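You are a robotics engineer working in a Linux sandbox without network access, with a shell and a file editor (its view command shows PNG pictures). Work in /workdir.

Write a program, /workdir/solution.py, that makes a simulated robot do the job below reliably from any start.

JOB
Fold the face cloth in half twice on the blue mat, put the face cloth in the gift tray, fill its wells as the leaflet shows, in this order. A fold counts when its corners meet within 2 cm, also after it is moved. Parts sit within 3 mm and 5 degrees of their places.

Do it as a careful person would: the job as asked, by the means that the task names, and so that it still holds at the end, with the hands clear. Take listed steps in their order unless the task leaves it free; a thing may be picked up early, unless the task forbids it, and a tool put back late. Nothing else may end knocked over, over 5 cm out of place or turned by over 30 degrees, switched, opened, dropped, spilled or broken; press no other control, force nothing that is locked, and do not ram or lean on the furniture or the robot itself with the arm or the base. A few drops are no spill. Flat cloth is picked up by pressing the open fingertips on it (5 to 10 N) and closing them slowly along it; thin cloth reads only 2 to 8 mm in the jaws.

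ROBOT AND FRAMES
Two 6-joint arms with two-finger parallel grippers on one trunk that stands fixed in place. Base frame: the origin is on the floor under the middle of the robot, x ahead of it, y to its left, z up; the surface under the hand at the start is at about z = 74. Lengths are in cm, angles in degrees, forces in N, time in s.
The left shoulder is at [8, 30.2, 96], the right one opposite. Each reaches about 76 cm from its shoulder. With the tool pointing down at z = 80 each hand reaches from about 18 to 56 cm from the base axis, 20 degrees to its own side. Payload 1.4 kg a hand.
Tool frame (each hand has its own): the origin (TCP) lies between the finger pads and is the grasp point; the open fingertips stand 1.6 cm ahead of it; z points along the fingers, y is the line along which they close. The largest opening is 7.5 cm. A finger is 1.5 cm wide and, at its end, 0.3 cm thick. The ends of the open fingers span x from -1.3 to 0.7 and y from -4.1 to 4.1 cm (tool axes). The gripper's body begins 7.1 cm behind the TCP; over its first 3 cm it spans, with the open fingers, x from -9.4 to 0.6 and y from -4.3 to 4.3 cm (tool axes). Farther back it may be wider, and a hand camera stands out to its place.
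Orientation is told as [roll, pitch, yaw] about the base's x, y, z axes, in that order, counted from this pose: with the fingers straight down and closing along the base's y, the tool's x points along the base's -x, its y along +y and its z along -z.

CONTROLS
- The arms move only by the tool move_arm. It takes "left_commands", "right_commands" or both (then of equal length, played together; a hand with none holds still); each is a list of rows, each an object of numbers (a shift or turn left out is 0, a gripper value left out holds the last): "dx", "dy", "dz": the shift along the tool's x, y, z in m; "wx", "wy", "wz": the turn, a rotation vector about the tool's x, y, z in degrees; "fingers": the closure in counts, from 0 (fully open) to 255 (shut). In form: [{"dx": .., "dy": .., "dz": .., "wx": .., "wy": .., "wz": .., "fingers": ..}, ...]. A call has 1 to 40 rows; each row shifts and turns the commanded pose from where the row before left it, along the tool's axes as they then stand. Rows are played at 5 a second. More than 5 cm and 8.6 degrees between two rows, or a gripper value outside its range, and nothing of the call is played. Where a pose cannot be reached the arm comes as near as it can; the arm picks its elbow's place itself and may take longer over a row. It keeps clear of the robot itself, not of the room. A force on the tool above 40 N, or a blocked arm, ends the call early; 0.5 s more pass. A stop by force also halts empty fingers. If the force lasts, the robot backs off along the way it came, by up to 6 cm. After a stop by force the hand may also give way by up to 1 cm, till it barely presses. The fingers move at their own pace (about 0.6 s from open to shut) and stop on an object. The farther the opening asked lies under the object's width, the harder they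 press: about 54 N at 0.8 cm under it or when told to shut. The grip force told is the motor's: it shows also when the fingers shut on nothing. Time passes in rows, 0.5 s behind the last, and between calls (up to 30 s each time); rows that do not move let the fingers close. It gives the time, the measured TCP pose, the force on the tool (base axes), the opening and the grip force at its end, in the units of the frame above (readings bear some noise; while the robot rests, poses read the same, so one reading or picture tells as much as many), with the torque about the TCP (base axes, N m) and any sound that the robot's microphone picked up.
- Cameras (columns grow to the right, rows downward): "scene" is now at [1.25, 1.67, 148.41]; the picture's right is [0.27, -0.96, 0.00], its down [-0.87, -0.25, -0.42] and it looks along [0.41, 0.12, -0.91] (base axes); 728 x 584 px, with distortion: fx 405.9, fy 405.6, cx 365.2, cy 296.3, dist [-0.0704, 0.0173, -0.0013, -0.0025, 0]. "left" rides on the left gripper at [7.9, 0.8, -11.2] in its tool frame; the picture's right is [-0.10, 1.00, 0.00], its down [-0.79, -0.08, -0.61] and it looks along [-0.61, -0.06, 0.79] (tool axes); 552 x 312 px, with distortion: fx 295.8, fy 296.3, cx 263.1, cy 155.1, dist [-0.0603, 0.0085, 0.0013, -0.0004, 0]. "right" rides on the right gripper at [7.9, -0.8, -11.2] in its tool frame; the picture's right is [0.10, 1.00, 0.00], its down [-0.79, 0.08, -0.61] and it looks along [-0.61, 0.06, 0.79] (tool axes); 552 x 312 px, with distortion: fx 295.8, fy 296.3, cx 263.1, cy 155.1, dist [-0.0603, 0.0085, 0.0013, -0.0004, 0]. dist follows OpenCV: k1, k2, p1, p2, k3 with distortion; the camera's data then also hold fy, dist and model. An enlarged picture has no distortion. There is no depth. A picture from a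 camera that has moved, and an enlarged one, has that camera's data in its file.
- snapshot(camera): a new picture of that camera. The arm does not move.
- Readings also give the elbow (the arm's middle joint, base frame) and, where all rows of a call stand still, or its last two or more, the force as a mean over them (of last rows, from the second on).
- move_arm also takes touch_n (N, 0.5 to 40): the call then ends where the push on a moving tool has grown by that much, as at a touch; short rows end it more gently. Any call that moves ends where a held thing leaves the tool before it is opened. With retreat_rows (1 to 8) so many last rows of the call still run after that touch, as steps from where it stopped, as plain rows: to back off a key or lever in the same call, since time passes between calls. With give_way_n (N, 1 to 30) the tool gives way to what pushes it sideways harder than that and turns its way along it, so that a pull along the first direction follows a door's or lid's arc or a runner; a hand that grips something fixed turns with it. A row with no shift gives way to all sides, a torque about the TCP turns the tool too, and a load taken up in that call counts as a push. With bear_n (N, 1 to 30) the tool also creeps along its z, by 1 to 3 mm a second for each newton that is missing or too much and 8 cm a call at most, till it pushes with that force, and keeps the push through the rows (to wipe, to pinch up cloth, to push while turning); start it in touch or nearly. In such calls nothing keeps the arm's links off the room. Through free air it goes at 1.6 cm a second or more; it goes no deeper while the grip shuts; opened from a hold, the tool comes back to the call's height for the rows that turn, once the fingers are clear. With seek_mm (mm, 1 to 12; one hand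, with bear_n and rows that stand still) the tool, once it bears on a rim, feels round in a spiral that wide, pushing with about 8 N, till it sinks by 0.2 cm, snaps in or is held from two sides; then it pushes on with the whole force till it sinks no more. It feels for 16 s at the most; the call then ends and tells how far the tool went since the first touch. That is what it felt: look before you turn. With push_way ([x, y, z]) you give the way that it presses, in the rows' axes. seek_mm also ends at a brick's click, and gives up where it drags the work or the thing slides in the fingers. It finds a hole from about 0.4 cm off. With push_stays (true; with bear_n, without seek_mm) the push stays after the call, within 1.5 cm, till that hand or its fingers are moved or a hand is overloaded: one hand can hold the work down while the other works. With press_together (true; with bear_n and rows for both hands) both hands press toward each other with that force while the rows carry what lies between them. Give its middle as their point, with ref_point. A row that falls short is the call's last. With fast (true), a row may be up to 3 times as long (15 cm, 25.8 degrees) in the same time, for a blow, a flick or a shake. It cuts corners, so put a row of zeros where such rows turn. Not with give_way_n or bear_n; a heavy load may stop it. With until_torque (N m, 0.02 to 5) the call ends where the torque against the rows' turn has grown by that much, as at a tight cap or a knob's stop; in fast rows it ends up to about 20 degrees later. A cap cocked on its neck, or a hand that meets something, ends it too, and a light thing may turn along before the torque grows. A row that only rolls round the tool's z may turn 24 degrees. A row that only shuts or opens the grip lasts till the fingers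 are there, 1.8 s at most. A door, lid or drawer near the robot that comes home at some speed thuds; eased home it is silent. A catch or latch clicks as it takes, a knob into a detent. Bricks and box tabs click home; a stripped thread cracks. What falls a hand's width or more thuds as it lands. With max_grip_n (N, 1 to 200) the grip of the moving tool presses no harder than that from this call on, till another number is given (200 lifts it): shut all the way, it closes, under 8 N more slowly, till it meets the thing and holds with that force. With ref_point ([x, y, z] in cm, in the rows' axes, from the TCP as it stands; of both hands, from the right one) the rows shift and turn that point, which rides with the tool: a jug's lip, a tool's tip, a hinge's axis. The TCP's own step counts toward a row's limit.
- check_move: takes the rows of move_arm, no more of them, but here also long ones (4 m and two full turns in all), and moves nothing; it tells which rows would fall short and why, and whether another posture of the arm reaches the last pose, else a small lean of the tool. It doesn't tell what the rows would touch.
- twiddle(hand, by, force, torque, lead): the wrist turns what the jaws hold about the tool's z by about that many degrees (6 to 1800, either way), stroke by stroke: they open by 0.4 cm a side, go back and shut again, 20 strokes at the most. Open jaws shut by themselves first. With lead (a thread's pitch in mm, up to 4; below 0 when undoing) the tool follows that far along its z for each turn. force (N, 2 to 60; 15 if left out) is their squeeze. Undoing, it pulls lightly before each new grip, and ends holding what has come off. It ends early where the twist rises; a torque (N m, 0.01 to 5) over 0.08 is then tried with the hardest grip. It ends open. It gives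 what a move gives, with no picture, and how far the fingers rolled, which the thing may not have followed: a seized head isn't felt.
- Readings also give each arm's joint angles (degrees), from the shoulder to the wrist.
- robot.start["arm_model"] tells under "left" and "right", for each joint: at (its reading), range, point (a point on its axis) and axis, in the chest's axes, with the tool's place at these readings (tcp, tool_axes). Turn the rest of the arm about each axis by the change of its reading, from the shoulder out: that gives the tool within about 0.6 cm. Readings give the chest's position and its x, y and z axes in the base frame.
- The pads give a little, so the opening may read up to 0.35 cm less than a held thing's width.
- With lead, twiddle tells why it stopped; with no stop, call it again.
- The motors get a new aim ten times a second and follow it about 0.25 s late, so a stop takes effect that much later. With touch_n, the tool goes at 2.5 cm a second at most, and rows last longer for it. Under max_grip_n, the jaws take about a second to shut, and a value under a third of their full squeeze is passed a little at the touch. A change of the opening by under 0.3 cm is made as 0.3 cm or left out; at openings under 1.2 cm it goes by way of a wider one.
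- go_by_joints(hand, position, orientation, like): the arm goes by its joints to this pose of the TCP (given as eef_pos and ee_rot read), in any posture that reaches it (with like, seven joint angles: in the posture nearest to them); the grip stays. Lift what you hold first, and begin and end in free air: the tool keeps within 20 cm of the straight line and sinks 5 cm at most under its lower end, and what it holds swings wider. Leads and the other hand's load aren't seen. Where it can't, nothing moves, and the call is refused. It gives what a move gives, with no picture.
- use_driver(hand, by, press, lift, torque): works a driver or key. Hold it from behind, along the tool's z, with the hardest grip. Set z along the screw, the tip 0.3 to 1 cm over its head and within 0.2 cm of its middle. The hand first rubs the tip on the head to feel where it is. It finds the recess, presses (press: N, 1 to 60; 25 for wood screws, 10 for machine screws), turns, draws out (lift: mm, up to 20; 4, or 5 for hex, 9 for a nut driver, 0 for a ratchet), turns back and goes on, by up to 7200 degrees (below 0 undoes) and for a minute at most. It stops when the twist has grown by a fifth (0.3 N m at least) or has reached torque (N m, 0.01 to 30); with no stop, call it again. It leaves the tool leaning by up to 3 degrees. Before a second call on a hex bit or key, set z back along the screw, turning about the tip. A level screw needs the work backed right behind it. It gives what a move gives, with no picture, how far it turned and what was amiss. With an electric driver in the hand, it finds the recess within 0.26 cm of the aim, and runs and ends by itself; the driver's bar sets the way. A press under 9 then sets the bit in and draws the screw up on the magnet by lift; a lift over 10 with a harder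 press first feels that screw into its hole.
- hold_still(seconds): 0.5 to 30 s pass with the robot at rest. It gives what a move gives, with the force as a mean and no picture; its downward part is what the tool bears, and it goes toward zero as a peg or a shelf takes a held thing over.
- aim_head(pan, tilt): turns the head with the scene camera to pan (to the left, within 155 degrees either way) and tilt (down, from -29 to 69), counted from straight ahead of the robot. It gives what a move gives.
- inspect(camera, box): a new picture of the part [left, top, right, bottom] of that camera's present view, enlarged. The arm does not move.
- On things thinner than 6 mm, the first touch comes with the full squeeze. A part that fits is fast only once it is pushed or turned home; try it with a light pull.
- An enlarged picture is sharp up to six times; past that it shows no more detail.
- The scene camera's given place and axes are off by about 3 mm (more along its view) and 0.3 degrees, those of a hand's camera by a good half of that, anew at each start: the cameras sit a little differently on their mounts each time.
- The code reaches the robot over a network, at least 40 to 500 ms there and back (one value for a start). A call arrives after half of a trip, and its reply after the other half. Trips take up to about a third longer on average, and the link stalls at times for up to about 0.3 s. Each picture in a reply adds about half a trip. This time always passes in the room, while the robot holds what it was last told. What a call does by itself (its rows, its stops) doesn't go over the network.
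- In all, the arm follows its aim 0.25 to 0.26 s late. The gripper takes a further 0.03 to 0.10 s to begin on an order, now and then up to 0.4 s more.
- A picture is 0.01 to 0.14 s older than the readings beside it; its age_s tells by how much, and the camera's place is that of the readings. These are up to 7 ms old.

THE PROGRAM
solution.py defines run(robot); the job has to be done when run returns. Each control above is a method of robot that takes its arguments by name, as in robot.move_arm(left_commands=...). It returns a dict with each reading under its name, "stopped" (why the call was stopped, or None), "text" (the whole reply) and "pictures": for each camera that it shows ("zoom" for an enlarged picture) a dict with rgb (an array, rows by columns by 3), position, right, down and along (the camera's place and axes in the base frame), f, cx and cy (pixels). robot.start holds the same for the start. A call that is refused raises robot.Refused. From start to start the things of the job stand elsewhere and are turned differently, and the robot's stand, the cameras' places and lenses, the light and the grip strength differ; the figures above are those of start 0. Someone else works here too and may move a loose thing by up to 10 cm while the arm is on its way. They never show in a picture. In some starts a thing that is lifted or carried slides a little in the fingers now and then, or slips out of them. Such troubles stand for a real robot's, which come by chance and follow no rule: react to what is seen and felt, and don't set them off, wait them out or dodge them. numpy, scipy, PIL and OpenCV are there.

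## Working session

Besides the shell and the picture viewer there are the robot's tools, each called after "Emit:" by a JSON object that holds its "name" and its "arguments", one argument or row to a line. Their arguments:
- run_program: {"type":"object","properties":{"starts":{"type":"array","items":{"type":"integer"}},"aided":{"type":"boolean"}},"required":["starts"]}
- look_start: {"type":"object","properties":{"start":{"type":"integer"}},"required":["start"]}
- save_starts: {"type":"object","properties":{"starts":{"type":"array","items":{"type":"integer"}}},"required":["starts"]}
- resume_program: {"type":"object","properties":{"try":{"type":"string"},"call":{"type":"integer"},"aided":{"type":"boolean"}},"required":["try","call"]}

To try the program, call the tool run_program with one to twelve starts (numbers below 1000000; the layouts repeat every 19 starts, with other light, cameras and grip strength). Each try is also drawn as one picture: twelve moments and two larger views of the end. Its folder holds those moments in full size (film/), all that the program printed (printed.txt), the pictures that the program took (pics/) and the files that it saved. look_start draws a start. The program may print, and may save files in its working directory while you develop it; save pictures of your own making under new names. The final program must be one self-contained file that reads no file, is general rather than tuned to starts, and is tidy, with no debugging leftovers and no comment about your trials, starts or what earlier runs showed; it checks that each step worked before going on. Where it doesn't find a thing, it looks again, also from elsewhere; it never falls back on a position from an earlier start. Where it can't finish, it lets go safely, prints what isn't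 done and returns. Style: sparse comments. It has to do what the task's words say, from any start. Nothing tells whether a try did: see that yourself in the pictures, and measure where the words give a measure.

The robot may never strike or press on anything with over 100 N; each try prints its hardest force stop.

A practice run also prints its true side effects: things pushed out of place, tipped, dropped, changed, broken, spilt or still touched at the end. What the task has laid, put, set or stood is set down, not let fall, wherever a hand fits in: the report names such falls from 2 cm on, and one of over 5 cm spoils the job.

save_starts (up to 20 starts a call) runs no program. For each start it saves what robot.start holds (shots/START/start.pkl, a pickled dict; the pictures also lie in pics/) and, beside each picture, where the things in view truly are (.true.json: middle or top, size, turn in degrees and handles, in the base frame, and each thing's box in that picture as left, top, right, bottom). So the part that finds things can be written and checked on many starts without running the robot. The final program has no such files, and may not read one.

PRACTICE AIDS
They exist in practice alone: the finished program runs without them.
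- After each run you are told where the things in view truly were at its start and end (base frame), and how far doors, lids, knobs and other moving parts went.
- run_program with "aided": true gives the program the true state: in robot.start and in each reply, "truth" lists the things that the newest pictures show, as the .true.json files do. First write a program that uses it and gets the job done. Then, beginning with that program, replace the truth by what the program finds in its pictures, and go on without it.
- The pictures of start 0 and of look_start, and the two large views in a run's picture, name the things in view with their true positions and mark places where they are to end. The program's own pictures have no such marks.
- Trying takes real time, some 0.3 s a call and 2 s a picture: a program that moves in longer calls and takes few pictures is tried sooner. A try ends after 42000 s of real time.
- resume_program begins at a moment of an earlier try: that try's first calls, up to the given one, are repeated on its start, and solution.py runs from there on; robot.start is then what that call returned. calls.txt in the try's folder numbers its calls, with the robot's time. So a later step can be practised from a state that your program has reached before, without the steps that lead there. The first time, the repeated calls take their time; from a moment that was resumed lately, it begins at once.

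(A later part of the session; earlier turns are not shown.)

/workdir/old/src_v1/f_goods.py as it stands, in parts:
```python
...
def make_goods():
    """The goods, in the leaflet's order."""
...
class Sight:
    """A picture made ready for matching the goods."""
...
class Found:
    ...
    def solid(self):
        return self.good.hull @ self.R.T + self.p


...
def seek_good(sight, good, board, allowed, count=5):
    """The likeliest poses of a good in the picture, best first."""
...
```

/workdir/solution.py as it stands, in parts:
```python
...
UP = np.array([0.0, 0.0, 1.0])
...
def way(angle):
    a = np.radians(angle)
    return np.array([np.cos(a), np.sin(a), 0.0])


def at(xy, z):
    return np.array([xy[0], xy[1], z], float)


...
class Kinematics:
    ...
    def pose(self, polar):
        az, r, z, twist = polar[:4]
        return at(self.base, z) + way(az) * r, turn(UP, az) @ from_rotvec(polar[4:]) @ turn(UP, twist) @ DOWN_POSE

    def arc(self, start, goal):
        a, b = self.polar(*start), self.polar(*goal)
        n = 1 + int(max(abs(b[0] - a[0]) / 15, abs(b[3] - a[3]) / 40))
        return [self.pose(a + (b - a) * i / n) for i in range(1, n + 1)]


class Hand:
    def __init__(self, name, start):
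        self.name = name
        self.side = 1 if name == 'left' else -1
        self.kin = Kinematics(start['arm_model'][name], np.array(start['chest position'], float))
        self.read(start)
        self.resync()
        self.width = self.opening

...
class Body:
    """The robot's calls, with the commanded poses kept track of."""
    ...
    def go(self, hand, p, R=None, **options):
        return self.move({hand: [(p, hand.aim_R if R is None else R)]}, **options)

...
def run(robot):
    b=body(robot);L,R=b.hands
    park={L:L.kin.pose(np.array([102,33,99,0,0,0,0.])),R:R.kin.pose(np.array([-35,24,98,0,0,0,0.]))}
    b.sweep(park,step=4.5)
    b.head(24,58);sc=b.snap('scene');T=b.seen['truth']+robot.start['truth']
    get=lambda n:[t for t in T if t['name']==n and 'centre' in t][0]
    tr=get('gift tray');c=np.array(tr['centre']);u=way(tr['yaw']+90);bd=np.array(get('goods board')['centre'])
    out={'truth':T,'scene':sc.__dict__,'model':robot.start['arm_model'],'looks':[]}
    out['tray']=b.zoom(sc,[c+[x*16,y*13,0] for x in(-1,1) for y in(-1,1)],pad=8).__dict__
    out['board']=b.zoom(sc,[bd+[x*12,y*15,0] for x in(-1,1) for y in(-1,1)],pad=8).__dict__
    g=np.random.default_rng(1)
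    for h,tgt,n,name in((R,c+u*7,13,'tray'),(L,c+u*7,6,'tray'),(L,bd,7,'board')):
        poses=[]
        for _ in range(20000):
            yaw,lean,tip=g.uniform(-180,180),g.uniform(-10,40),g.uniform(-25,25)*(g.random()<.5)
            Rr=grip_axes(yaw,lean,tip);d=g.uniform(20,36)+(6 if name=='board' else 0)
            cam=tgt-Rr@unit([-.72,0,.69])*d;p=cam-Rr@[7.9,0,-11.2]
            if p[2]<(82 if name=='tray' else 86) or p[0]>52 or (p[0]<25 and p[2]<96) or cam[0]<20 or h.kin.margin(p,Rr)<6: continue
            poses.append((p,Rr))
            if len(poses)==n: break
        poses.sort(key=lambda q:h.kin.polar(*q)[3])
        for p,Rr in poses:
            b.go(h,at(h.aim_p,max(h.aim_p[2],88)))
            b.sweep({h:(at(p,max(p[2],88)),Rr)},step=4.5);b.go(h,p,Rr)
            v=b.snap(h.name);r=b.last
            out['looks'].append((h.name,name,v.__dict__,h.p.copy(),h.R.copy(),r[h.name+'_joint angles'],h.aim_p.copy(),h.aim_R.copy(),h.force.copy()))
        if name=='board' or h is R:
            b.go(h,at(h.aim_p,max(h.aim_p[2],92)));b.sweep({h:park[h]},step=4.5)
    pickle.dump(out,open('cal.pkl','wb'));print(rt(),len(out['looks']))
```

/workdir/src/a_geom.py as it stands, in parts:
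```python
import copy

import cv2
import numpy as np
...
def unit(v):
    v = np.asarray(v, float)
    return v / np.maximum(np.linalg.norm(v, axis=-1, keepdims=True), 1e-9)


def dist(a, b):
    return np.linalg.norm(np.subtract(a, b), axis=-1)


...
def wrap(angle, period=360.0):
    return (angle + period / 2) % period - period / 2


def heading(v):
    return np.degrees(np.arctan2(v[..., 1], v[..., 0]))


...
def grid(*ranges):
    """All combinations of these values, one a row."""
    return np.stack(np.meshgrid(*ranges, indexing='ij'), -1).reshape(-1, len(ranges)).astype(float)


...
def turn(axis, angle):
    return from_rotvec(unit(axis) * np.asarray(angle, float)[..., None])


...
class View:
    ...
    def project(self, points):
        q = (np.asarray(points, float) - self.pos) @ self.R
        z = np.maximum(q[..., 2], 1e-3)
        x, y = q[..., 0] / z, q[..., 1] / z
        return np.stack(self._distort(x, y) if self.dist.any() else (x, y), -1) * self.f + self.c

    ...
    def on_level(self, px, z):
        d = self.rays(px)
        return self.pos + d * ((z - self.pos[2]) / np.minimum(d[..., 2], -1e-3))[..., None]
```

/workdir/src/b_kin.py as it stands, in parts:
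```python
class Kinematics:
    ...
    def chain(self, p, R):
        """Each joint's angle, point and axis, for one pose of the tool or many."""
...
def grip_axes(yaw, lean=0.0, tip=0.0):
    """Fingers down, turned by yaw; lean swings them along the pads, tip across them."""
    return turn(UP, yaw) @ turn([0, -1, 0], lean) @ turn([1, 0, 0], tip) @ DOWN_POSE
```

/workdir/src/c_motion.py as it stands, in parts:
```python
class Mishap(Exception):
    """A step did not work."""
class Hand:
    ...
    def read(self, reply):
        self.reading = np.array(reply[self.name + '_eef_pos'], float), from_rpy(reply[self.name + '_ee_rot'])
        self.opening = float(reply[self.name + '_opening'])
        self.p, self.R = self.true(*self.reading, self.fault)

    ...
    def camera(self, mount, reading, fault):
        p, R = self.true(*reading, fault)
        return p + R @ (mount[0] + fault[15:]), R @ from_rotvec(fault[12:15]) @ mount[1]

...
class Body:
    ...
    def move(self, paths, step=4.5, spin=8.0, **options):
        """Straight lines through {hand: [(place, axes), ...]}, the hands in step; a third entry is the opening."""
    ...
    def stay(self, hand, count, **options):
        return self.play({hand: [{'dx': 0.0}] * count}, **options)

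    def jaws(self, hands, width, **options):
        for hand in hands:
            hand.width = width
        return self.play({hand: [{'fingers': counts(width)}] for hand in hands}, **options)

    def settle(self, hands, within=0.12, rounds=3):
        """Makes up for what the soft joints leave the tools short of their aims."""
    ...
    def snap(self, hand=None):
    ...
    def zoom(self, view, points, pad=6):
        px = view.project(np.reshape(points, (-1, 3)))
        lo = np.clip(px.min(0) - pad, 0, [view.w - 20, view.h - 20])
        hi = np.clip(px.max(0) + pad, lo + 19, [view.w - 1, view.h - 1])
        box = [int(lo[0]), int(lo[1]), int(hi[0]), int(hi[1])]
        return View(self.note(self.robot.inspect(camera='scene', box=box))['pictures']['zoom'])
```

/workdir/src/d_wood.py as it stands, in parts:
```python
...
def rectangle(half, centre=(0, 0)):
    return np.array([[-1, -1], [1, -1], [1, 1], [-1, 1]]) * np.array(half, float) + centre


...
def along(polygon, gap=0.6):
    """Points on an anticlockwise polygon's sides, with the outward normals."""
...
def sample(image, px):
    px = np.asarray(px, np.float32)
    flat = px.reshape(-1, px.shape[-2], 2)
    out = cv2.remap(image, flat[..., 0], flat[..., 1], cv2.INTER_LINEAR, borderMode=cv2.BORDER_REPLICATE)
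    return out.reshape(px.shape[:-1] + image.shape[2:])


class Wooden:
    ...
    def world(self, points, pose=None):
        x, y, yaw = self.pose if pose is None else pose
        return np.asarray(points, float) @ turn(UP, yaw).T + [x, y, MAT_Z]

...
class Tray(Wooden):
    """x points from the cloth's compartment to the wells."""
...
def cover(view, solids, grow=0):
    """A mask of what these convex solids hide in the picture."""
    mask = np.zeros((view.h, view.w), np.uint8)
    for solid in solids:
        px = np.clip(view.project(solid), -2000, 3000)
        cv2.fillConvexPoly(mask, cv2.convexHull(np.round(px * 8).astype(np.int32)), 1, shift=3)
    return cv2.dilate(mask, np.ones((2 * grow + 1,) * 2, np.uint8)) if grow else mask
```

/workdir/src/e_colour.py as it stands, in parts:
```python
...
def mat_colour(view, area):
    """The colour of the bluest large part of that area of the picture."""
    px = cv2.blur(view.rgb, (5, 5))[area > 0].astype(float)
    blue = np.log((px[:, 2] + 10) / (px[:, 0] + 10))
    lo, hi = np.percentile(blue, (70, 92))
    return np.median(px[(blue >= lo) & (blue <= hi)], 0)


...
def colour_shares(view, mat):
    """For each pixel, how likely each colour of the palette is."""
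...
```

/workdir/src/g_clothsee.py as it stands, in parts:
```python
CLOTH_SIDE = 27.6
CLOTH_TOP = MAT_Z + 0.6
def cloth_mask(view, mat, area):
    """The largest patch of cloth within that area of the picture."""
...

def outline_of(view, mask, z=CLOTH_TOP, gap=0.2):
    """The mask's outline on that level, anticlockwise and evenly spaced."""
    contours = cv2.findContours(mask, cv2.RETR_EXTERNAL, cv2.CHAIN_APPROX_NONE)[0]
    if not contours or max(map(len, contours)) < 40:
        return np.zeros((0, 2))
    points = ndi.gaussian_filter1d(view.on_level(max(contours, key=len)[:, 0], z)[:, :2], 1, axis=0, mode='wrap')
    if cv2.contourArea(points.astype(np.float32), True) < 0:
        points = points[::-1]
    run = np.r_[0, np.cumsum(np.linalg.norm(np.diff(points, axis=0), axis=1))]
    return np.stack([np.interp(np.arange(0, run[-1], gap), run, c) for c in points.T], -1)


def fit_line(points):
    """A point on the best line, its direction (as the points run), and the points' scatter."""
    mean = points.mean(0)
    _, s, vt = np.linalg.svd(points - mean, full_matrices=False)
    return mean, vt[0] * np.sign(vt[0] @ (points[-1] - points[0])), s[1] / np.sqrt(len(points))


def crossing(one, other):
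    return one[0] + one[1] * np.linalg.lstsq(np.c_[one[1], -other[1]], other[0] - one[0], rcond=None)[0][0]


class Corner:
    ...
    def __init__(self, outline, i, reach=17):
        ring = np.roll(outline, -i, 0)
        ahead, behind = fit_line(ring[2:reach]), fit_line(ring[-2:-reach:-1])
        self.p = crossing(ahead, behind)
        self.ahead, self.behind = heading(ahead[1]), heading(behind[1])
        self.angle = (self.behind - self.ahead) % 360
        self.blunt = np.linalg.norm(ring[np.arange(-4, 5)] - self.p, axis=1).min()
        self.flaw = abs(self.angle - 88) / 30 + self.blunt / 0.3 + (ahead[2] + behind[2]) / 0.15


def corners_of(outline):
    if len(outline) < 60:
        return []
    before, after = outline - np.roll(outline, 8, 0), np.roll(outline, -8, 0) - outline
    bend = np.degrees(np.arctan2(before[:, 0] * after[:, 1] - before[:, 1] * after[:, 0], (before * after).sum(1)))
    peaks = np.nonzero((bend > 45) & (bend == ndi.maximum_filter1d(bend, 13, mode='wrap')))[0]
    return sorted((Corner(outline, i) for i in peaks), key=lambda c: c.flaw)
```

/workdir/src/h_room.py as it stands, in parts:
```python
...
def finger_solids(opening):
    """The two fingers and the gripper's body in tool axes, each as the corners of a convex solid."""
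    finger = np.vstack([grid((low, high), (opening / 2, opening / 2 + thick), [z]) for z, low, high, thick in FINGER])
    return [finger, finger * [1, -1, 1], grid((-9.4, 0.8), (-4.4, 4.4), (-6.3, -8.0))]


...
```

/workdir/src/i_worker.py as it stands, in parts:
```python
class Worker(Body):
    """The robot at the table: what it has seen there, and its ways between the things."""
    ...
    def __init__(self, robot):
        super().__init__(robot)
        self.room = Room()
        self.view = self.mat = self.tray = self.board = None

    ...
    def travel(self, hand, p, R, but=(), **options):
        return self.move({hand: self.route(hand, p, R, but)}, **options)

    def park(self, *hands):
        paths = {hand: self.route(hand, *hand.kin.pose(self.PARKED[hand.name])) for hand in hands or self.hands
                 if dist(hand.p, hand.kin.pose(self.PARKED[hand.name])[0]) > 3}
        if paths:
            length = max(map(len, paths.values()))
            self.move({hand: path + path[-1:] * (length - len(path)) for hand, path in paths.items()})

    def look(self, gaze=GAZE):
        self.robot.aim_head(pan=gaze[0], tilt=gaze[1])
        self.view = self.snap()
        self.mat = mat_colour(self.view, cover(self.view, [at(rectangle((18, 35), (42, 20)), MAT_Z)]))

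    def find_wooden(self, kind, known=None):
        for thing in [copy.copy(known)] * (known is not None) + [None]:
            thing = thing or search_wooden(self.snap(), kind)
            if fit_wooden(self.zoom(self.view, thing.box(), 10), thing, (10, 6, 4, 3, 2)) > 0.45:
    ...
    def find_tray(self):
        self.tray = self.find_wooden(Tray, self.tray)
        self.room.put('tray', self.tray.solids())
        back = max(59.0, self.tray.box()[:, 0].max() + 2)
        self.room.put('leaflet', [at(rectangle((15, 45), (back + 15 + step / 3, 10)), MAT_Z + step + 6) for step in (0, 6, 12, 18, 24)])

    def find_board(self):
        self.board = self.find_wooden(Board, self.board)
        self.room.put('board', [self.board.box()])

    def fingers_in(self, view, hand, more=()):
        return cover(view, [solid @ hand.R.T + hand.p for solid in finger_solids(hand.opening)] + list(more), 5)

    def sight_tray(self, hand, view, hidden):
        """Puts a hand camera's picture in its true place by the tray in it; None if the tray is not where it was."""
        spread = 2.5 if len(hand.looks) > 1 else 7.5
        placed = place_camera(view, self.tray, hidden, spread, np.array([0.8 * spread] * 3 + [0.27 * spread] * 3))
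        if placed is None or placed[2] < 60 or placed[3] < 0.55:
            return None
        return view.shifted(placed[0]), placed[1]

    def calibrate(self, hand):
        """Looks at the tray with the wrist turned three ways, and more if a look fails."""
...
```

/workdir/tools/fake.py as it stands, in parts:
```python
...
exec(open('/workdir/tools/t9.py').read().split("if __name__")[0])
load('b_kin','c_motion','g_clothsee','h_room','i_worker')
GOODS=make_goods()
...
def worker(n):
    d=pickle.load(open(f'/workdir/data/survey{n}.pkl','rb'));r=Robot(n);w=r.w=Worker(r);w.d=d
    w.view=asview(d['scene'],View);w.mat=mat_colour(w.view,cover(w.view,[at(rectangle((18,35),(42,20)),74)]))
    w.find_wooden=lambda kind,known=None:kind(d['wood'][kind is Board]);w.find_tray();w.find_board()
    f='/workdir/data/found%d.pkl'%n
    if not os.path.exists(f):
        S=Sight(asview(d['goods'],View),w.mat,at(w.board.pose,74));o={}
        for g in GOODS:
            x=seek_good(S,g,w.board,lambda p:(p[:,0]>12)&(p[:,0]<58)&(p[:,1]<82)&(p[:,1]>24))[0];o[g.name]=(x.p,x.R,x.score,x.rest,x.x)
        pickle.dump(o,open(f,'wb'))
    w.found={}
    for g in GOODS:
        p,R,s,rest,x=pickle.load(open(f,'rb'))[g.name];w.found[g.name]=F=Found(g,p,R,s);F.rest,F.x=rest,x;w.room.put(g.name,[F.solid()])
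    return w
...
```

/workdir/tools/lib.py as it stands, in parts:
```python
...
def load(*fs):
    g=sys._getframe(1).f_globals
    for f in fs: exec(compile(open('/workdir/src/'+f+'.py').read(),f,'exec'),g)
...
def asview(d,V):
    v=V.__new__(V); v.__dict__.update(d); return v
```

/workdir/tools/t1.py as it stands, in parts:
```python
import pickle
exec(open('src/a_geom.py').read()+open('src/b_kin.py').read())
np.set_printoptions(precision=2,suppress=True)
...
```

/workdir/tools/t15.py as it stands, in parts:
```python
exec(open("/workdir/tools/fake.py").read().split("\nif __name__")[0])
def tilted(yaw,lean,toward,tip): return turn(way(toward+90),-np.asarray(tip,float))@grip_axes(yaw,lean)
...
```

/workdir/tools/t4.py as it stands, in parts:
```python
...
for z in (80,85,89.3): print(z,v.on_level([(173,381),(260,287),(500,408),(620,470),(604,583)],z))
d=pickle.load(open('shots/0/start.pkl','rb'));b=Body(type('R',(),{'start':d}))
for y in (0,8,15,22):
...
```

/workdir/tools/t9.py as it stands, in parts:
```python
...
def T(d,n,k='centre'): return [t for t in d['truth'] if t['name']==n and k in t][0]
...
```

```bash
cd /workdir; python3 - <<'E'
s=open('src/g_clothsee.py').read()
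a=s.index('def outline_of'); b=s.index('def fit_line')
s=s[:a]+'''def outline_of(view, mask, levels=(CLOTH_TOP,), gap=0.2):
    """The outline, anticlockwise and evenly spaced, of a slab that fills the mask on each of these levels."""
    rows, cols = np.nonzero(mask[::4, ::4])
    if len(rows) < 20:
        return np.zeros((0, 2))
    seen = view.on_level(4 * np.c_[cols, rows], levels[0])[:, :2]
    cell, low = 0.08, seen.min(0) - 2
    x, y = np.meshgrid(*(np.arange(a, min(b, a + 60), cell) for a, b in zip(low, seen.max(0) + 2)))
    plan = np.min([sample(mask * 255, view.project(at(np.dstack([x, y]), z))) for z in levels], 0)
    contours = cv2.findContours((plan > 127).astype(np.uint8), cv2.RETR_EXTERNAL, cv2.CHAIN_APPROX_NONE)[0]
    if not contours or max(map(len, contours)) < 60:
        return np.zeros((0, 2))
    points = ndi.gaussian_filter1d(low + cell * max(contours, key=len)[:, 0], 1, axis=0, mode='wrap')
    if cv2.contourArea(points.astype(np.float32), True) < 0:
        points = points[::-1]
    run = np.r_[0, np.cumsum(np.linalg.norm(np.diff(points, axis=0), axis=1))]
    return np.stack([np.interp(np.arange(0, run[-1], gap), run, c) for c in points.T], -1)


'''+s[b:]
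s=s.replace("""        self.p = crossing(ahead, behind)
""","""        self.p, self.run = crossing(ahead, behind), 0.2 * i
""")
s+='''

def quad_of(outline, ahead):
    """The near right, far right, far left and near left corners of a nearly square-cornered outline, or None."""
    if len(outline) < 100:
        return None
    ahead += wrap(cv2.minAreaRect(outline.astype(np.float32))[2] - ahead, 90)
    sides = []
    for out in ahead + np.array([-90, 0, 90, 180]):
        depth, across = outline @ way(out)[:2], outline @ way(out + 90)[:2]
        middle = abs(across - (across.max() + across.min()) / 2) < 0.38 * np.ptp(across)
        side = middle & (depth > (depth.max() + depth.min()) / 2)
        if side.sum() < 10:
            return None
        sides.append(fit_line(outline[side]))
    if max(side[2] for side in sides) > 0.8:
        return None
    return np.array([crossing(sides[k - 1], sides[k]) for k in range(4)])
'''
open('src/g_clothsee.py','w').write(s)
s=open('src/b_kin.py').read()
s+='''

def tipped(yaw, lean, toward, tip):
    """As grip_axes, with the fingers swung by tip toward that heading."""
    return turn(way(toward - 90), tip) @ grip_axes(yaw, lean)
'''
open('src/b_kin.py','w').write(s)
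s=open('src/i_worker.py').read()
s=s.replace('''    def sight_tray(''','''    def arms_in(self, view):
        """A mask of the arms in a picture of the scene camera."""
        cube, solids = grid((-1, 1), (-1, 1), (-1, 1)), []
        for hand in self.hands:
            joints = hand.kin.chain(hand.p, hand.R)[1][1:5]
            solids += [np.vstack([a + 4.5 * cube, b + 4.5 * cube]) for a, b in zip(joints, joints[1:])]
            parts = finger_solids(hand.opening) + [CAMERA + 2 * cube, hand.kin.wrist + UP * 3 + 4.5 * cube]
            solids += [part @ hand.R.T + hand.p for part in parts]
        return cover(view, [solid for solid in solids if ((solid - view.pos) @ view.R[:, 2]).min() > 3], 2)

    def sight_tray(''')
s=s.replace('''        self.mat = mat_colour(self.view, cover(self.view, [at(rectangle((18, 35), (42, 20)), MAT_Z)]))
''','''        self.mat = mat_colour(self.view, cover(self.view, [at(rectangle((18, 35), (42, 20)), MAT_Z)]))
        strip = grid(np.arange(20.5, 40, 0.25), np.arange(-5, 45, 1.0), [MAT_Z]).reshape(-1, 50, 3)
        blue = sample(colour_shares(self.view, self.mat)['mat'], self.view.project(strip)).mean(1)
        self.mat_front = strip[np.argmax(blue > 0.6 * blue.max()), 0, 0]
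''')
s=s.replace("self.view = self.mat = self.tray","self.view = self.mat = self.mat_front = self.tray")
open('src/i_worker.py','w').write(s)
E
cat > src/j_cloth.py <<'E'


class Pinch:
    """A pinch on the cloth's edge: the inner finger stands on the cloth, the outer one slides in from beside it."""

    def __init__(self, hand, edge, inward, flip, lean, tip, depth, outside=0.9):
        self.hand, self.inward, self.flip, self.lean, self.tip, self.depth = hand, inward, flip, lean, tip, depth
        self.R = tipped(inward + 90 * flip, lean, inward, tip)
        self.opening = (depth + outside) / np.cos(np.radians(tip))
        self.start = at(edge, MAT_Z + 0.1) - way(inward) * outside

    def place(self, opening):
        outer = self.start + way(self.inward) * (self.opening - opening) * np.cos(np.radians(self.tip))
        return outer - self.R @ (FINGERTIP + [0, self.flip * opening / 2, 0])

    def ease(self, room, shifts=np.zeros((1, 3))):
        """How well it can be done, with the cloth shifted by each of these."""
        axes = np.broadcast_to(self.R, (len(shifts), 3, 3))
        return np.min([room.ease(self.hand, self.place(opening) + shifts + UP * lift, axes, opening)
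                       for opening, lift in ((self.opening, 0), (0.4, 4))], 0)


class Folder:
    """Spreads the cloth, folds it twice and puts it in the tray."""
    INSET, DEPTH, PRESS = 2.0, 3.2, 7.0
    SKEW = 0.7
    END_DEPTH, END_INSET, END_TIP, END_PRESS = 2.8, 4.5, 4.0, 9.0

    def __init__(self, worker):
        self.worker, self.room = worker, worker.room
        self.ahead = 0.0

    def outline(self, round_about=None, levels=(CLOTH_TOP,), in_tray=False):
        """The cloth's outline, from an enlarged picture of that area or of where it is found."""
        w = self.worker

        def mask(view, area):
            hidden = cover(view, [w.board.box()] + [w.tray.box()] * (not in_tray) + [f.solid() for f in w.found.values()], 2)
            return cloth_mask(view, w.mat, cover(view, [at(area, MAT_Z)]) & ~(hidden | w.arms_in(view)) & 1)
        if round_about is None:
            view = w.snap()
            table = rectangle(((w.back - w.mat_front) / 2, 55), ((w.back + w.mat_front) / 2, 15))
            round_about = outline_of(view, mask(view, table))
            if not len(round_about):
                raise Mishap('the cloth is not to be seen')
        low, high = round_about[:, :2].min(0) - 3, round_about[:, :2].max(0) + 3
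        area = rectangle((high - low) / 2, (high + low) / 2)
        view = w.zoom(w.view, at(area, MAT_Z + 1))
        return outline_of(view, mask(view, area), levels)

    def pinch(self, pinch, press):
        w, hand = self.worker, pinch.hand
        w.jaws([hand], pinch.opening)
        above = pinch.place(pinch.opening)
        w.travel(hand, above + UP * 4, pinch.R)
        w.go(hand, above + UP * 1.3)
        w.settle([hand])
        push = dict(bear_n=press, push_way=(pinch.R.T @ -UP).tolist())
        w.stay(hand, 14, **push)
        shift = hand.p - above
        hand.aim = hand.p, hand.R
        openings = np.r_[np.linspace(pinch.opening, 0, 9)[1:], 0, 0]
        lagging = np.r_[pinch.opening, openings[:-1]]
        w.move({hand: [(pinch.place(a) + shift, hand.R, b) for a, b in zip(openings, lagging)]}, **push)
        w.go(hand, hand.p + UP * 1.5)
        if hand.opening < 0.15:
            raise Mishap('the %s fingers did not catch the cloth' % hand.name)

    def corner_pinches(self, right, left):
        """For each hand, the ways to pinch its corner by the edge that runs to the other one."""
        w = self.worker
        return [[Pinch(hand, corner.p + way(yaw)[:2] * self.INSET, yaw - 90 * hand.side, hand.side, lean, 0.0, self.DEPTH)
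                 for lean in leans]
                for hand, corner, yaw, leans in ((w.right, right, right.ahead, (20, 30, 10, 38)), (w.left, left, left.behind, (10, 0, 20, 30)))]

    def plan_hold(self, outline):
        """Pinches for two corners of one edge, or else a shift that the cloth needs first."""
        w = self.worker
        shifts = at(grid(np.arange(-10, 11, 2), np.arange(-10, 11, 2)), 0)
        rim = at(outline[::8], MAT_Z) + shifts[:, None]
        gaps = np.minimum(self.room.gap(rim, far=5.0), rim[..., 0].min(1) - w.mat_front + 1)
        cost = np.linalg.norm(shifts, axis=1) / 8 - np.minimum(gaps, 4) / 2
        corners = [corner for corner in corners_of(outline) if corner.flaw < 2.2]
        pairs = [(a, b) for a in corners for b in corners if a is not b and a.flaw + b.flaw < 3.3
                 and 23 < (b.run - a.run) % (0.2 * len(outline)) < 33 and a.p[1] < b.p[1]]
        still, plans = len(shifts) // 2, []
        for pair in sorted(pairs, key=lambda pair: pair[0].flaw + pair[1].flaw)[:3]:
            ways = self.corner_pinches(*pair)
            ease = np.array([[pinch.ease(self.room, shifts) for pinch in some] for some in ways])
            if ease[..., still].max(1).min() > 0.5:
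                return [some[np.minimum(e[:, still], 1.0).argmax()] for some, e in zip(ways, ease)], None, None
            total = cost - 2 * np.minimum(ease.max(1).min(0), 1.8)
            plans.append((total.min(), total.argmin(), pair[ease[..., still].max(1).argmin()].p))
        if plans:
            _, best, near = min(plans, key=lambda plan: plan[0])
        else:
            best, near = cost.argmin(), outline[self.room.gap(at(outline, MAT_Z)[:, None]).argmin()]
        return None, shifts[best], near

    def tug(self, outline, near, shift):
        """Drags the cloth by a pinch a little way in from that point."""
        w = self.worker
        inward = unit(outline.mean(0) - near)
        spot = at(near + 7.5 * inward, MAT_Z + 1.2)
        x = grid(heading(inward) + np.array([0, 180, 25, -25, 155, 205]), (0, 15, 30))
        R = grip_axes(*x.T)
        p = spot - R @ FINGERTIP
        ease = np.array([np.minimum(self.room.ease(hand, p, R, 6.0), self.room.ease(hand, p + shift, R, 6.0)) for hand in w.hands])
        side, best = np.unravel_index(np.minimum(ease, 1.5).argmax(), ease.shape)
        hand, p, R = w.hands[side], p[best], R[best]
        w.jaws([hand], 6.0)
        w.travel(hand, p + UP * 6, R)
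        w.go(hand, p + UP * 0.6, touch_n=14, may_stop=True)
        push = dict(bear_n=5.0, push_way=(R.T @ -UP).tolist())
        w.stay(hand, 8, **push)
        w.jaws([hand], 0)
        start = hand.p + UP * 1.0
        w.move({hand: [(start, R), (start + shift, R)]}, step=1.5)
        w.jaws([hand], 5.0)
        w.go(hand, hand.p + UP * 7)
        w.park(hand)

    def take_corners(self):
        for _ in range(4):
            outline = self.outline()
            pinches, shift, near = self.plan_hold(outline)
            if pinches:
                for pinch in pinches:
                    self.pinch(pinch, self.PRESS)
                return pinches
            self.tug(outline, near, shift)
        raise Mishap('two corners of the cloth could not be got at')

    def held_pose(self, hand, origin, ahead, stage, lean):
        """The tool at a stage (run, height) of laying the cloth out from the middle of its near edge."""
        R = tipped(ahead - 90 * hand.side, lean, ahead, 25.0)
        tips = at(origin, MAT_Z + stage[1]) + way(ahead) * stage[0] + way(ahead + 90) * hand.side * (CLOTH_SIDE / 2 - self.INSET)
        return tips - R @ FINGERTIP, R

    def plan_spread(self, pinches):
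        """Where to lay the cloth out: the middle of its near edge, its heading, and each hand's lean."""
        w = self.worker
        x = grid(np.arange(max(26, w.mat_front + 3), 39, 1.5), np.arange(-2, 38, 0.75), np.arange(-18, 19, 6))
        rim = along(rectangle((8.5, CLOTH_SIDE / 2), (8.5, 0)), 1.5)[0]
        rim = at(x[:, None, :2], MAT_Z) + at(rim, 0) @ turn(UP, x[:, 2]).swapaxes(1, 2)
        gaps = np.minimum(self.room.gap(rim, far=5.0), rim[..., 0].min(1) - w.mat_front + 1)
        x, gaps = (a[gaps > min(1.5, gaps.max() - 0.5)] for a in (x, gaps))
        leans, stages = np.array([10, 20, 30]), ((0, 28.5), (15.5, 10), (self.DEPTH, 2))
        ease = np.array([[np.min([self.room.ease(pinch.hand, *self.held_pose(pinch.hand, x[:, :2], x[:, 2], stage, lean), 0.4)
                                  for stage in stages], 0).clip(max=1.8) - abs(lean - pinch.lean) / 40 for lean in leans]
                         for pinch in pinches])
        best = (ease.max(1).min(0) + np.minimum(gaps, 3.5) / 2 - abs(x[:, 2]) / 60).argmax()
        return x[best, :2], x[best, 2], {pinch.hand: leans[e[:, best].argmax()] for pinch, e in zip(pinches, ease)}

    def fold_once(self):
        """Hangs the cloth by two corners, lays over half of it down, and brings those corners back onto the other two."""
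        w = self.worker
        origin, ahead, leans = self.plan_spread(self.take_corners())
        hang = CLOTH_SIDE - self.DEPTH

        def carry(stages, **options):
            w.move({hand: [self.held_pose(hand, origin, ahead, stage, lean) for stage in stages] for hand, lean in leans.items()}, **options)
        w.move({hand: [(hand.p + UP * 5, hand.R)] for hand in leans}, step=2.5)
        carry([(3, 17), (0, hang + 4.5), (0, hang + 4.5), (0, hang + 4.5)], step=2.5)
        self.hung()
        carry([(-0.5, hang + 1), (15.5, hang - 15)], step=1.5)
        corners = self.laid_corners(origin, ahead)
        self.ahead = ahead = heading(corners[1] - corners[0]) - 90
        origin = corners.mean(0) + way(ahead - 90)[:2] * self.SKEW
        carry([(12, 10), (7, 6), (self.DEPTH + 0.4, 2.6)], step=1.5)
        w.settle(w.hands, 0.2, 2)
        carry([(self.DEPTH, 1.7)])
        self.let_go(w.hands, ahead + 180)

    def hung(self):
        pass

    def laid_corners(self, origin, ahead):
        """The right and the left corner that lie on the mat."""
        area = origin + rectangle((5, 15), (2, 0)) @ turn(UP, ahead)[:2, :2].T
        found = [corner for corner in corners_of(self.outline(area)) if corner.flaw < 3]
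        ends = [origin + way(ahead + 90 * side)[:2] * CLOTH_SIDE / 2 for side in (-1, 1)]
        corners = np.array([min((corner.p for corner in found), key=lambda p: dist(p, end), default=origin) for end in ends])
        if dist(corners, ends).max() > 5 or abs(dist(*corners) - CLOTH_SIDE) > 1.3:
            raise Mishap('the cloth did not lie out flat')
        return corners

    def let_go(self, hands, toward):
        """Opens and draws the fingers out over the held edge, so that it falls that way."""
        w = self.worker
        w.jaws(hands, 3.0)
        w.move({hand: [(hand.aim[0] + way(toward) * run + UP * lift, hand.aim[1]) for run, lift in ((2.5, 3.5), (2.5, 8))]
                for hand in hands}, step=2)
        w.park(*hands)

    def quad(self, layers):
        quad = quad_of(self.outline(levels=(CLOTH_TOP, CLOTH_TOP + 0.8 * (layers - 1))), self.ahead)
        if quad is None:
            raise Mishap('the folded cloth does not lie square')
        return quad

    def fold_twice(self):
        """Brings the left end over onto the right one."""
        w, hand = self.worker, self.worker.left
        near_right, far_right, far_left, near_left = self.quad(2)
        ends = [(near + unit(far - near) * self.END_INSET, heading(far - near)) for near, far in ((near_left, far_left), (near_right, far_right))]
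        (start, yaw), (goal, last_yaw) = ends
        ways = [Pinch(hand, start, yaw - 90, 1, lean, self.END_TIP, self.END_DEPTH) for lean in (0, 10, -10, 20)]
        pinch = max(ways, key=lambda pinch: min(pinch.ease(self.room)[0], 1.0))
        self.pinch(pinch, self.END_PRESS)
        across, span = unit(at(goal - start, 0)), dist(start, goal)
        path = []
        for run, height, tip in ((self.END_DEPTH + 3, 5, 0), (span / 2, 10, -10), (span - 7, 7.5, -25), (span - self.END_DEPTH - 0.4, 4, -25), (span - self.END_DEPTH, 3, -25)):
            R = tipped(yaw + wrap(last_yaw - yaw) * run / span, max(pinch.lean, 10), heading(across), tip)
            path.append((at(start, MAT_Z + height) + across * run - R @ FINGERTIP, R))
        w.move({hand: path[:-1]}, step=1.5)
        w.settle([hand], 0.2, 2)
        w.move({hand: path[-1:]})
        self.let_go([hand], heading(across))
E
python3 - <<'E'
s=open('/workdir/src/i_worker.py').read()
s=s.replace("""        back = max(59.0, self.tray.box()[:, 0].max() + 2)
        self.room.put('leaflet', [at(rectangle((15, 45), (back + 15""","""        self.back = max(59.0, self.tray.box()[:, 0].max() + 2)
        self.room.put('leaflet', [at(rectangle((15, 45), (self.back + 15""")
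s=s.replace("self.view = self.mat = self.mat_front = self.tray = self.board = None","self.view = self.mat = self.mat_front = self.back = self.tray = self.board = None\n        self.goods, self.found = make_goods(), {}")
s=s.replace("""    def fingers_in(""","""    def find_goods(self):
        view = self.zoom(self.view, [[16, 24, 74], [58, 24, 80], [16, 76, 74], [58, 76, 80]])
        sight = Sight(view, self.mat, at(self.board.pose, MAT_Z))
        for good in self.goods:
            found = seek_good(sight, good, self.board, lambda p: (p[:, 0] > 12) & (p[:, 0] < 58) & (p[:, 1] < 82) & (p[:, 1] > 24))[0]
            self.found[good.name] = found
            self.room.put(good.name, [found.solid()])

    def fingers_in(""")
open('/workdir/src/i_worker.py','w').write(s)
s=open('/workdir/tools/fake.py').read()
s=s.replace("'i_worker')","'i_worker','j_cloth')").replace("w.view=asview(d['scene'],View);w.mat=mat_colour(w.view,cover(w.view,[at(rectangle((18,35),(42,20)),74)]))","r.aim_head=lambda **k:0;w.snap=lambda h=None:asview(d['scene'],View);w.look()")
open('/workdir/tools/fake.py','w').write(s)
E
cat > tools/t17.py <<'E'
exec(open("/workdir/tools/fake.py").read().split("\nif __name__")[0])
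for n in range(19):
    w=worker(n);w.park();d=w.d;F=Folder(w);t=time.time();w.zoom=lambda v,p,pad=0:asview(d['face cloth'],View)
    o=F.outline();P,shift,near=F.plan_hold(o)
    oc=np.array(T(d,'face cloth')['own_corners'])[:,:2]
    print(n,'front',w.mat_front,len(o),end=' ')
    if P: print('leans',[p.lean for p in P],[int(dist(oc,p.start[:2]).argmin()) for p in P],*F.plan_spread(P)[:2],list(map(int,F.plan_spread(P)[2].values())),end=' ')
    else:
        print('shift',shift[:2],'near',near,dist(oc,near).argmin(),end=' ');F.tug(o,near,shift)
    print('%.1fs'%(time.time()-t))
E
python3 tools/t17.py
```

```text
0 front 20.5 484 leans [38, 10] [2, 3] [29. 19.] 0.0 [30, 10] 4.2s
1 front 20.5 412 leans [20, 10] [2, 3] [29.  14.5] 0.0 [20, 10] 5.5s
2 front 20.5 459 shift [-4.  6.] near [38.2 12.2] 2 1.5s
3 front 20.5 417 leans [20, 10] [2, 3] [38.  11.5] 0.0 [20, 10] 3.7s
4 front 20.5 425 shift [0. 4.] near [36.1 -7. ] 2 1.5s
5 front 20.5 453 shift [0. 4.] near [33.3  2.3] 2 1.2s
6 front 20.5 452 leans [20, 10] [2, 3] [32.   7.8] 0.0 [20, 10] 5.3s
7 front 20.5 447 leans [10, 10] [2, 3] [29.  11.5] 0.0 [10, 10] 5.0s
8 front 20.5 449 leans [20, 10] [2, 3] [29.   6.2] 0.0 [20, 10] 4.9s
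9 front 20.5 426 leans [20, 10] [2, 3] [38.  24.2] 0.0 [30, 10] 2.6s
10 front 24.5 387 leans [30, 0] [2, 3] [36.5 26.5] 0.0 [30, 10] 2.2s
11 front 20.5 417 leans [20, 10] [2, 3] [29. 10.] 0.0 [20, 10] 4.6s
12 front 25.0 459 shift [-6.  0.] near [44.3 16.8] 2 1.2s
13 front 20.5 406 shift [0. 4.] near [39.2 -9.6] 2 1.3s
14 front 20.5 415 leans [20, 10] [2, 3] [29.   9.2] 0.0 [20, 10] 8.8s
15 front 20.5 360 shift [ 4. -6.] near [26.3 14.9] 2 1.5s
16 front 20.5 442 leans [20, 10] [2, 3] [38.  13.8] 0.0 [20, 10] 3.2s
17 front 20.5 429 leans [30, 10] [2, 3] [29.  23.5] 0.0 [30, 10] 3.8s
18 front 20.5 506 leans [20, 10] [2, 3] [38.  14.5] 0.0 [20, 10] 3.0s
```

```bash
cd /workdir; python3 - <<'E'
s=open('src/j_cloth.py').read()
s=s.replace("- abs(x[:, 2]) / 60).argmax()","- abs(x[:, 2]) / 60 - x[:, 0] / 60).argmax()")
s=s.replace("""END_PRESS = 2.8, 4.5, 4.0, 9.0
""","""END_PRESS = 2.8, 4.5, 4.0, 9.0
    STACK_SIDE, STACK_AT, STACK_DEPTH, STACK_TIP, STACK_PRESS, CARRY_TIP = 2, 0.5, 4.0, 10.0, 9.0, 25.0
""")
s+='''
    def to_tray(self):
        """Lifts the folded cloth by one side and lays it in the tray as it was lifted, backward."""
        w, quad = self.worker, np.roll(self.quad(4), -self.STACK_SIDE, 0)
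        edge, inward = quad[0] + (quad[1] - quad[0]) * self.STACK_AT, heading(quad[1] - quad[0]) + 90
        middle, plans = quad.mean(0) - edge, []
        hang = 2 * middle @ way(inward)[:2] - self.STACK_DEPTH

        def path(pinch, edge, inward, floor, stages):
            axes = [tipped(inward + 90 * pinch.flip, pinch.lean, inward, tip) for _, _, tip in stages]
            return [(at(edge, floor + height) + way(inward) * (self.STACK_DEPTH + run) - R @ FINGERTIP, R)
                    for (run, height, _), R in zip(stages, axes)]
        stages = [(2, 4.5, self.CARRY_TIP), (hang - 3, hang + 1, self.CARRY_TIP), (hang - 3, hang + 6.5, self.CARRY_TIP)]
        for hand, flip, lean, quarter in product(w.hands, (1, -1), (0, 15, 30), (0, 90, 180, 270)):
            pinch = Pinch(hand, edge, inward, flip, lean, self.STACK_TIP, self.STACK_DEPTH)
            last = w.tray.pose[2] + quarter
            goal = w.tray.world(Tray.COMPARTMENT) - turn(UP, last - inward) @ at(middle, 0)
            up = path(pinch, edge, inward, MAT_Z, stages)
            down = path(pinch, goal, last, goal[2], stages[::-1] + [(0, 1.6, self.CARRY_TIP)])
            ease = min(pinch.ease(self.room)[0], self.room.ease(hand, *map(np.array, zip(*up + down)), 0.8).min())
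            plans.append((min(ease, 1.0) - lean / 100 - abs(wrap(last - inward)) / 600, pinch, up, down, last))
        _, pinch, up, down, last = max(plans, key=lambda plan: plan[0])
        hand = pinch.hand
        self.pinch(pinch, self.STACK_PRESS)
        w.move({hand: up}, step=1.5)
        self.hung()
        w.move({hand: list(zip(*hand.kin.arc(up[-1], down[0], 4))) + down[:1] * 3}, step=2.5)
        w.move({hand: down[1:]}, step=1.5)
        self.let_go([hand], last + 180)
'''
open('src/j_cloth.py','w').write(s)
s=open('src/a_geom.py').read()
s=s.replace("import copy\n","import copy\nfrom itertools import product\n")
open('src/a_geom.py','w').write(s)
import pickle,pprint
from glob import glob
L={}
for n in range(19):
    d=pickle.load(open(f'data/survey{n}.pkl','rb'));L[n]=[t for t in d['truth'] if t['name']=='gift tray' and 'centre' in t][0]['centre'][:2]
m=pickle.load(open('shots/0/start.pkl','rb'))['arm_model']
open('exp/log.py','w').write('''

import pickle, time, traceback
np.set_printoptions(precision=1, suppress=True, linewidth=200)
TRAYS = %r
ARM_MODEL = %r
T0, STATE, LOG = time.time(), {'time': 0, 'truth': {}}, []


def log(*a):
    with open('log.txt', 'a') as f:
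        print('%%4.0f/%%4.0f' %% (STATE['time'], time.time() - T0), *a, file=f)


def remember(reply):
    STATE['time'], STATE['reply'] = reply.get('time', STATE['time']), reply
    for t in reply.get('truth', []):
        if 'centre' in t:
            STATE['truth'][t['name']] = dict(t, time=STATE['time'])


def cloth():
    t = STATE['truth'].get('face cloth')
    return '' if not t else str(t['own_corners']).replace(', ', ',') + ' o%%.2f t%%.1f' %% (t['lies_open'], t['top_z']) + ' (old)' * (t['time'] < STATE['time'] - 1)


def mismatch():
    t = STATE['truth'].get('face cloth')
    if not t:
        return ''
    c = np.array(t['own_corners'])[:, :2]
    return ' '.join('%%d%%d:%%.1f' %% (i, j, dist(c[i], c[j])) for i, j in ((0, 3), (1, 2), (0, 1), (2, 3), (0, 2), (1, 3)) if dist(c[i], c[j]) < 12)


_note, _play = Body.note, Body.play


def note(self, reply):
    remember(reply)
    return _note(self, reply)


def play(self, rows, may_stop=False, **options):
    try:
        return _play(self, rows, may_stop, **options)
    finally:
        r = STATE['reply']
        log('  ', '%%dr' %% max(map(len, rows.values())), *(k for k in options if k != 'push_way'), r['stopped'] or '',
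            *('%%s%%s e%%s Fz%%.0f o%%.2f' %% (h.name[0], h.p, (10 * (h.p - h.aim[0])).round().astype(int), r[h.name + '_force'][2], h.opening) for h in rows),
            cloth() if STATE.get('cloth') else '')


Body.note, Body.play = note, play


def traced(cls, *names):
    for name in names:
        def wrapper(self, *a, _f=getattr(cls, name), _n=name, **k):
            log('>', _n)
            out = _f(self, *a, **k)
            if out is not None:
                log('<', _n, str(out).replace('\\n', '')[:200])
            return out
        setattr(cls, name, wrapper)


def layout(robot):
    remember(robot.start)
    robot.start.setdefault('arm_model', ARM_MODEL)
    t = STATE['truth'].get('gift tray')
    return min(TRAYS, key=lambda n: dist(TRAYS[n], t['centre'][:2])) if t else -1
'''%(L,m))
E
cat > exp/e7.py <<'E'

traced(Folder,'pinch','tug','plan_spread','laid_corners','let_go','quad')
traced(Worker,'calibrate')
VAR={8:dict(STACK_SIDE=2),1:dict(STACK_SIDE=3,STACK_AT=.6),0:dict(STACK_SIDE=1),13:dict(STACK_SIDE=2,STACK_DEPTH=5.,STACK_TIP=0.),12:dict(STACK_SIDE=3,STACK_AT=.6,STACK_TIP=22.),4:dict(STACK_SIDE=2,STACK_DEPTH=3.,STACK_TIP=20.)}
def hung(self):
    w=self.worker;log('hung',cloth());w.zoom(w.view,np.array([h.p+d for h in w.hands if h.opening<2 for d in grid((-12,12),(-12,12),(0,-22))]))
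Folder.hung=hung
def run(robot):
    n=layout(robot);w=Worker(robot);f=Folder(w)
    w.park();w.look();n=layout(robot) if n<0 else n;f.__dict__.update(VAR.get(n,{}));log('layout',n,VAR.get(n))
    w.find_tray();w.find_board();w.find_goods()
    log('offset',w.tray.pose[:2]-STATE['truth']['gift tray']['centre'][:2])
    for h in w.hands: w.calibrate(h);log(h.name,len(h.looks),h.fault)
    STATE['cloth']=1
    try:
        for step in (f.fold_once,f.fold_twice,f.to_tray):
            step();w.snap();log('==',step.__name__,cloth(),mismatch());print(step.__name__,mismatch())
    except Exception as e:
        log(traceback.format_exc());print(repr(e))
    w.zoom(w.view,np.array(STATE['truth']['face cloth']['centre'])+grid((-12,12),(-12,12),[0]))
E
cat > tools/mk.sh <<'E'
#!/bin/bash
# usage: mk.sh exp-file : all sources + logging + that experiment -> solution.py
cd /workdir; cat src/[a-y]_*.py exp/log.py "$@" > solution.py; python3 -m py_compile solution.py && wc -l solution.py
E
chmod +x tools/mk.sh; tools/mk.sh exp/e7.py
cat > tools/t18.py <<'E'
exec(open("/workdir/tools/fake.py").read().split("\nif __name__")[0])
for n in (8,1,0,12):
    w=worker(n);w.park();d=w.d;F=Folder(w);t=time.time();w.zoom=lambda v,p,pad=0:asview(d['face cloth'],View)
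    o=F.outline();P,shift,near=F.plan_hold(o)
    if not P: continue
    org,ah,_=F.plan_spread(P);F.laid_corners=lambda o,a:np.array([o-[0,13.8],o+[0,13.8]])
    F.quad=lambda k:org+np.array([[0,-13.8],[14,-13.8],[14,13.8 if k==2 else 0],[0,13.8 if k==2 else 0]])
    F.fold_once();F.fold_twice()
    for F.STACK_SIDE in (1,2,3): F.to_tray()
    print(n,w.robot.rows,w.robot.calls,time.time()-t)
E
python3 tools/t18.py
```

```text
1468 solution.py
8 606 68 7.752799987792969
1 676 68 8.013261318206787
0 673 68 5.950367212295532
```

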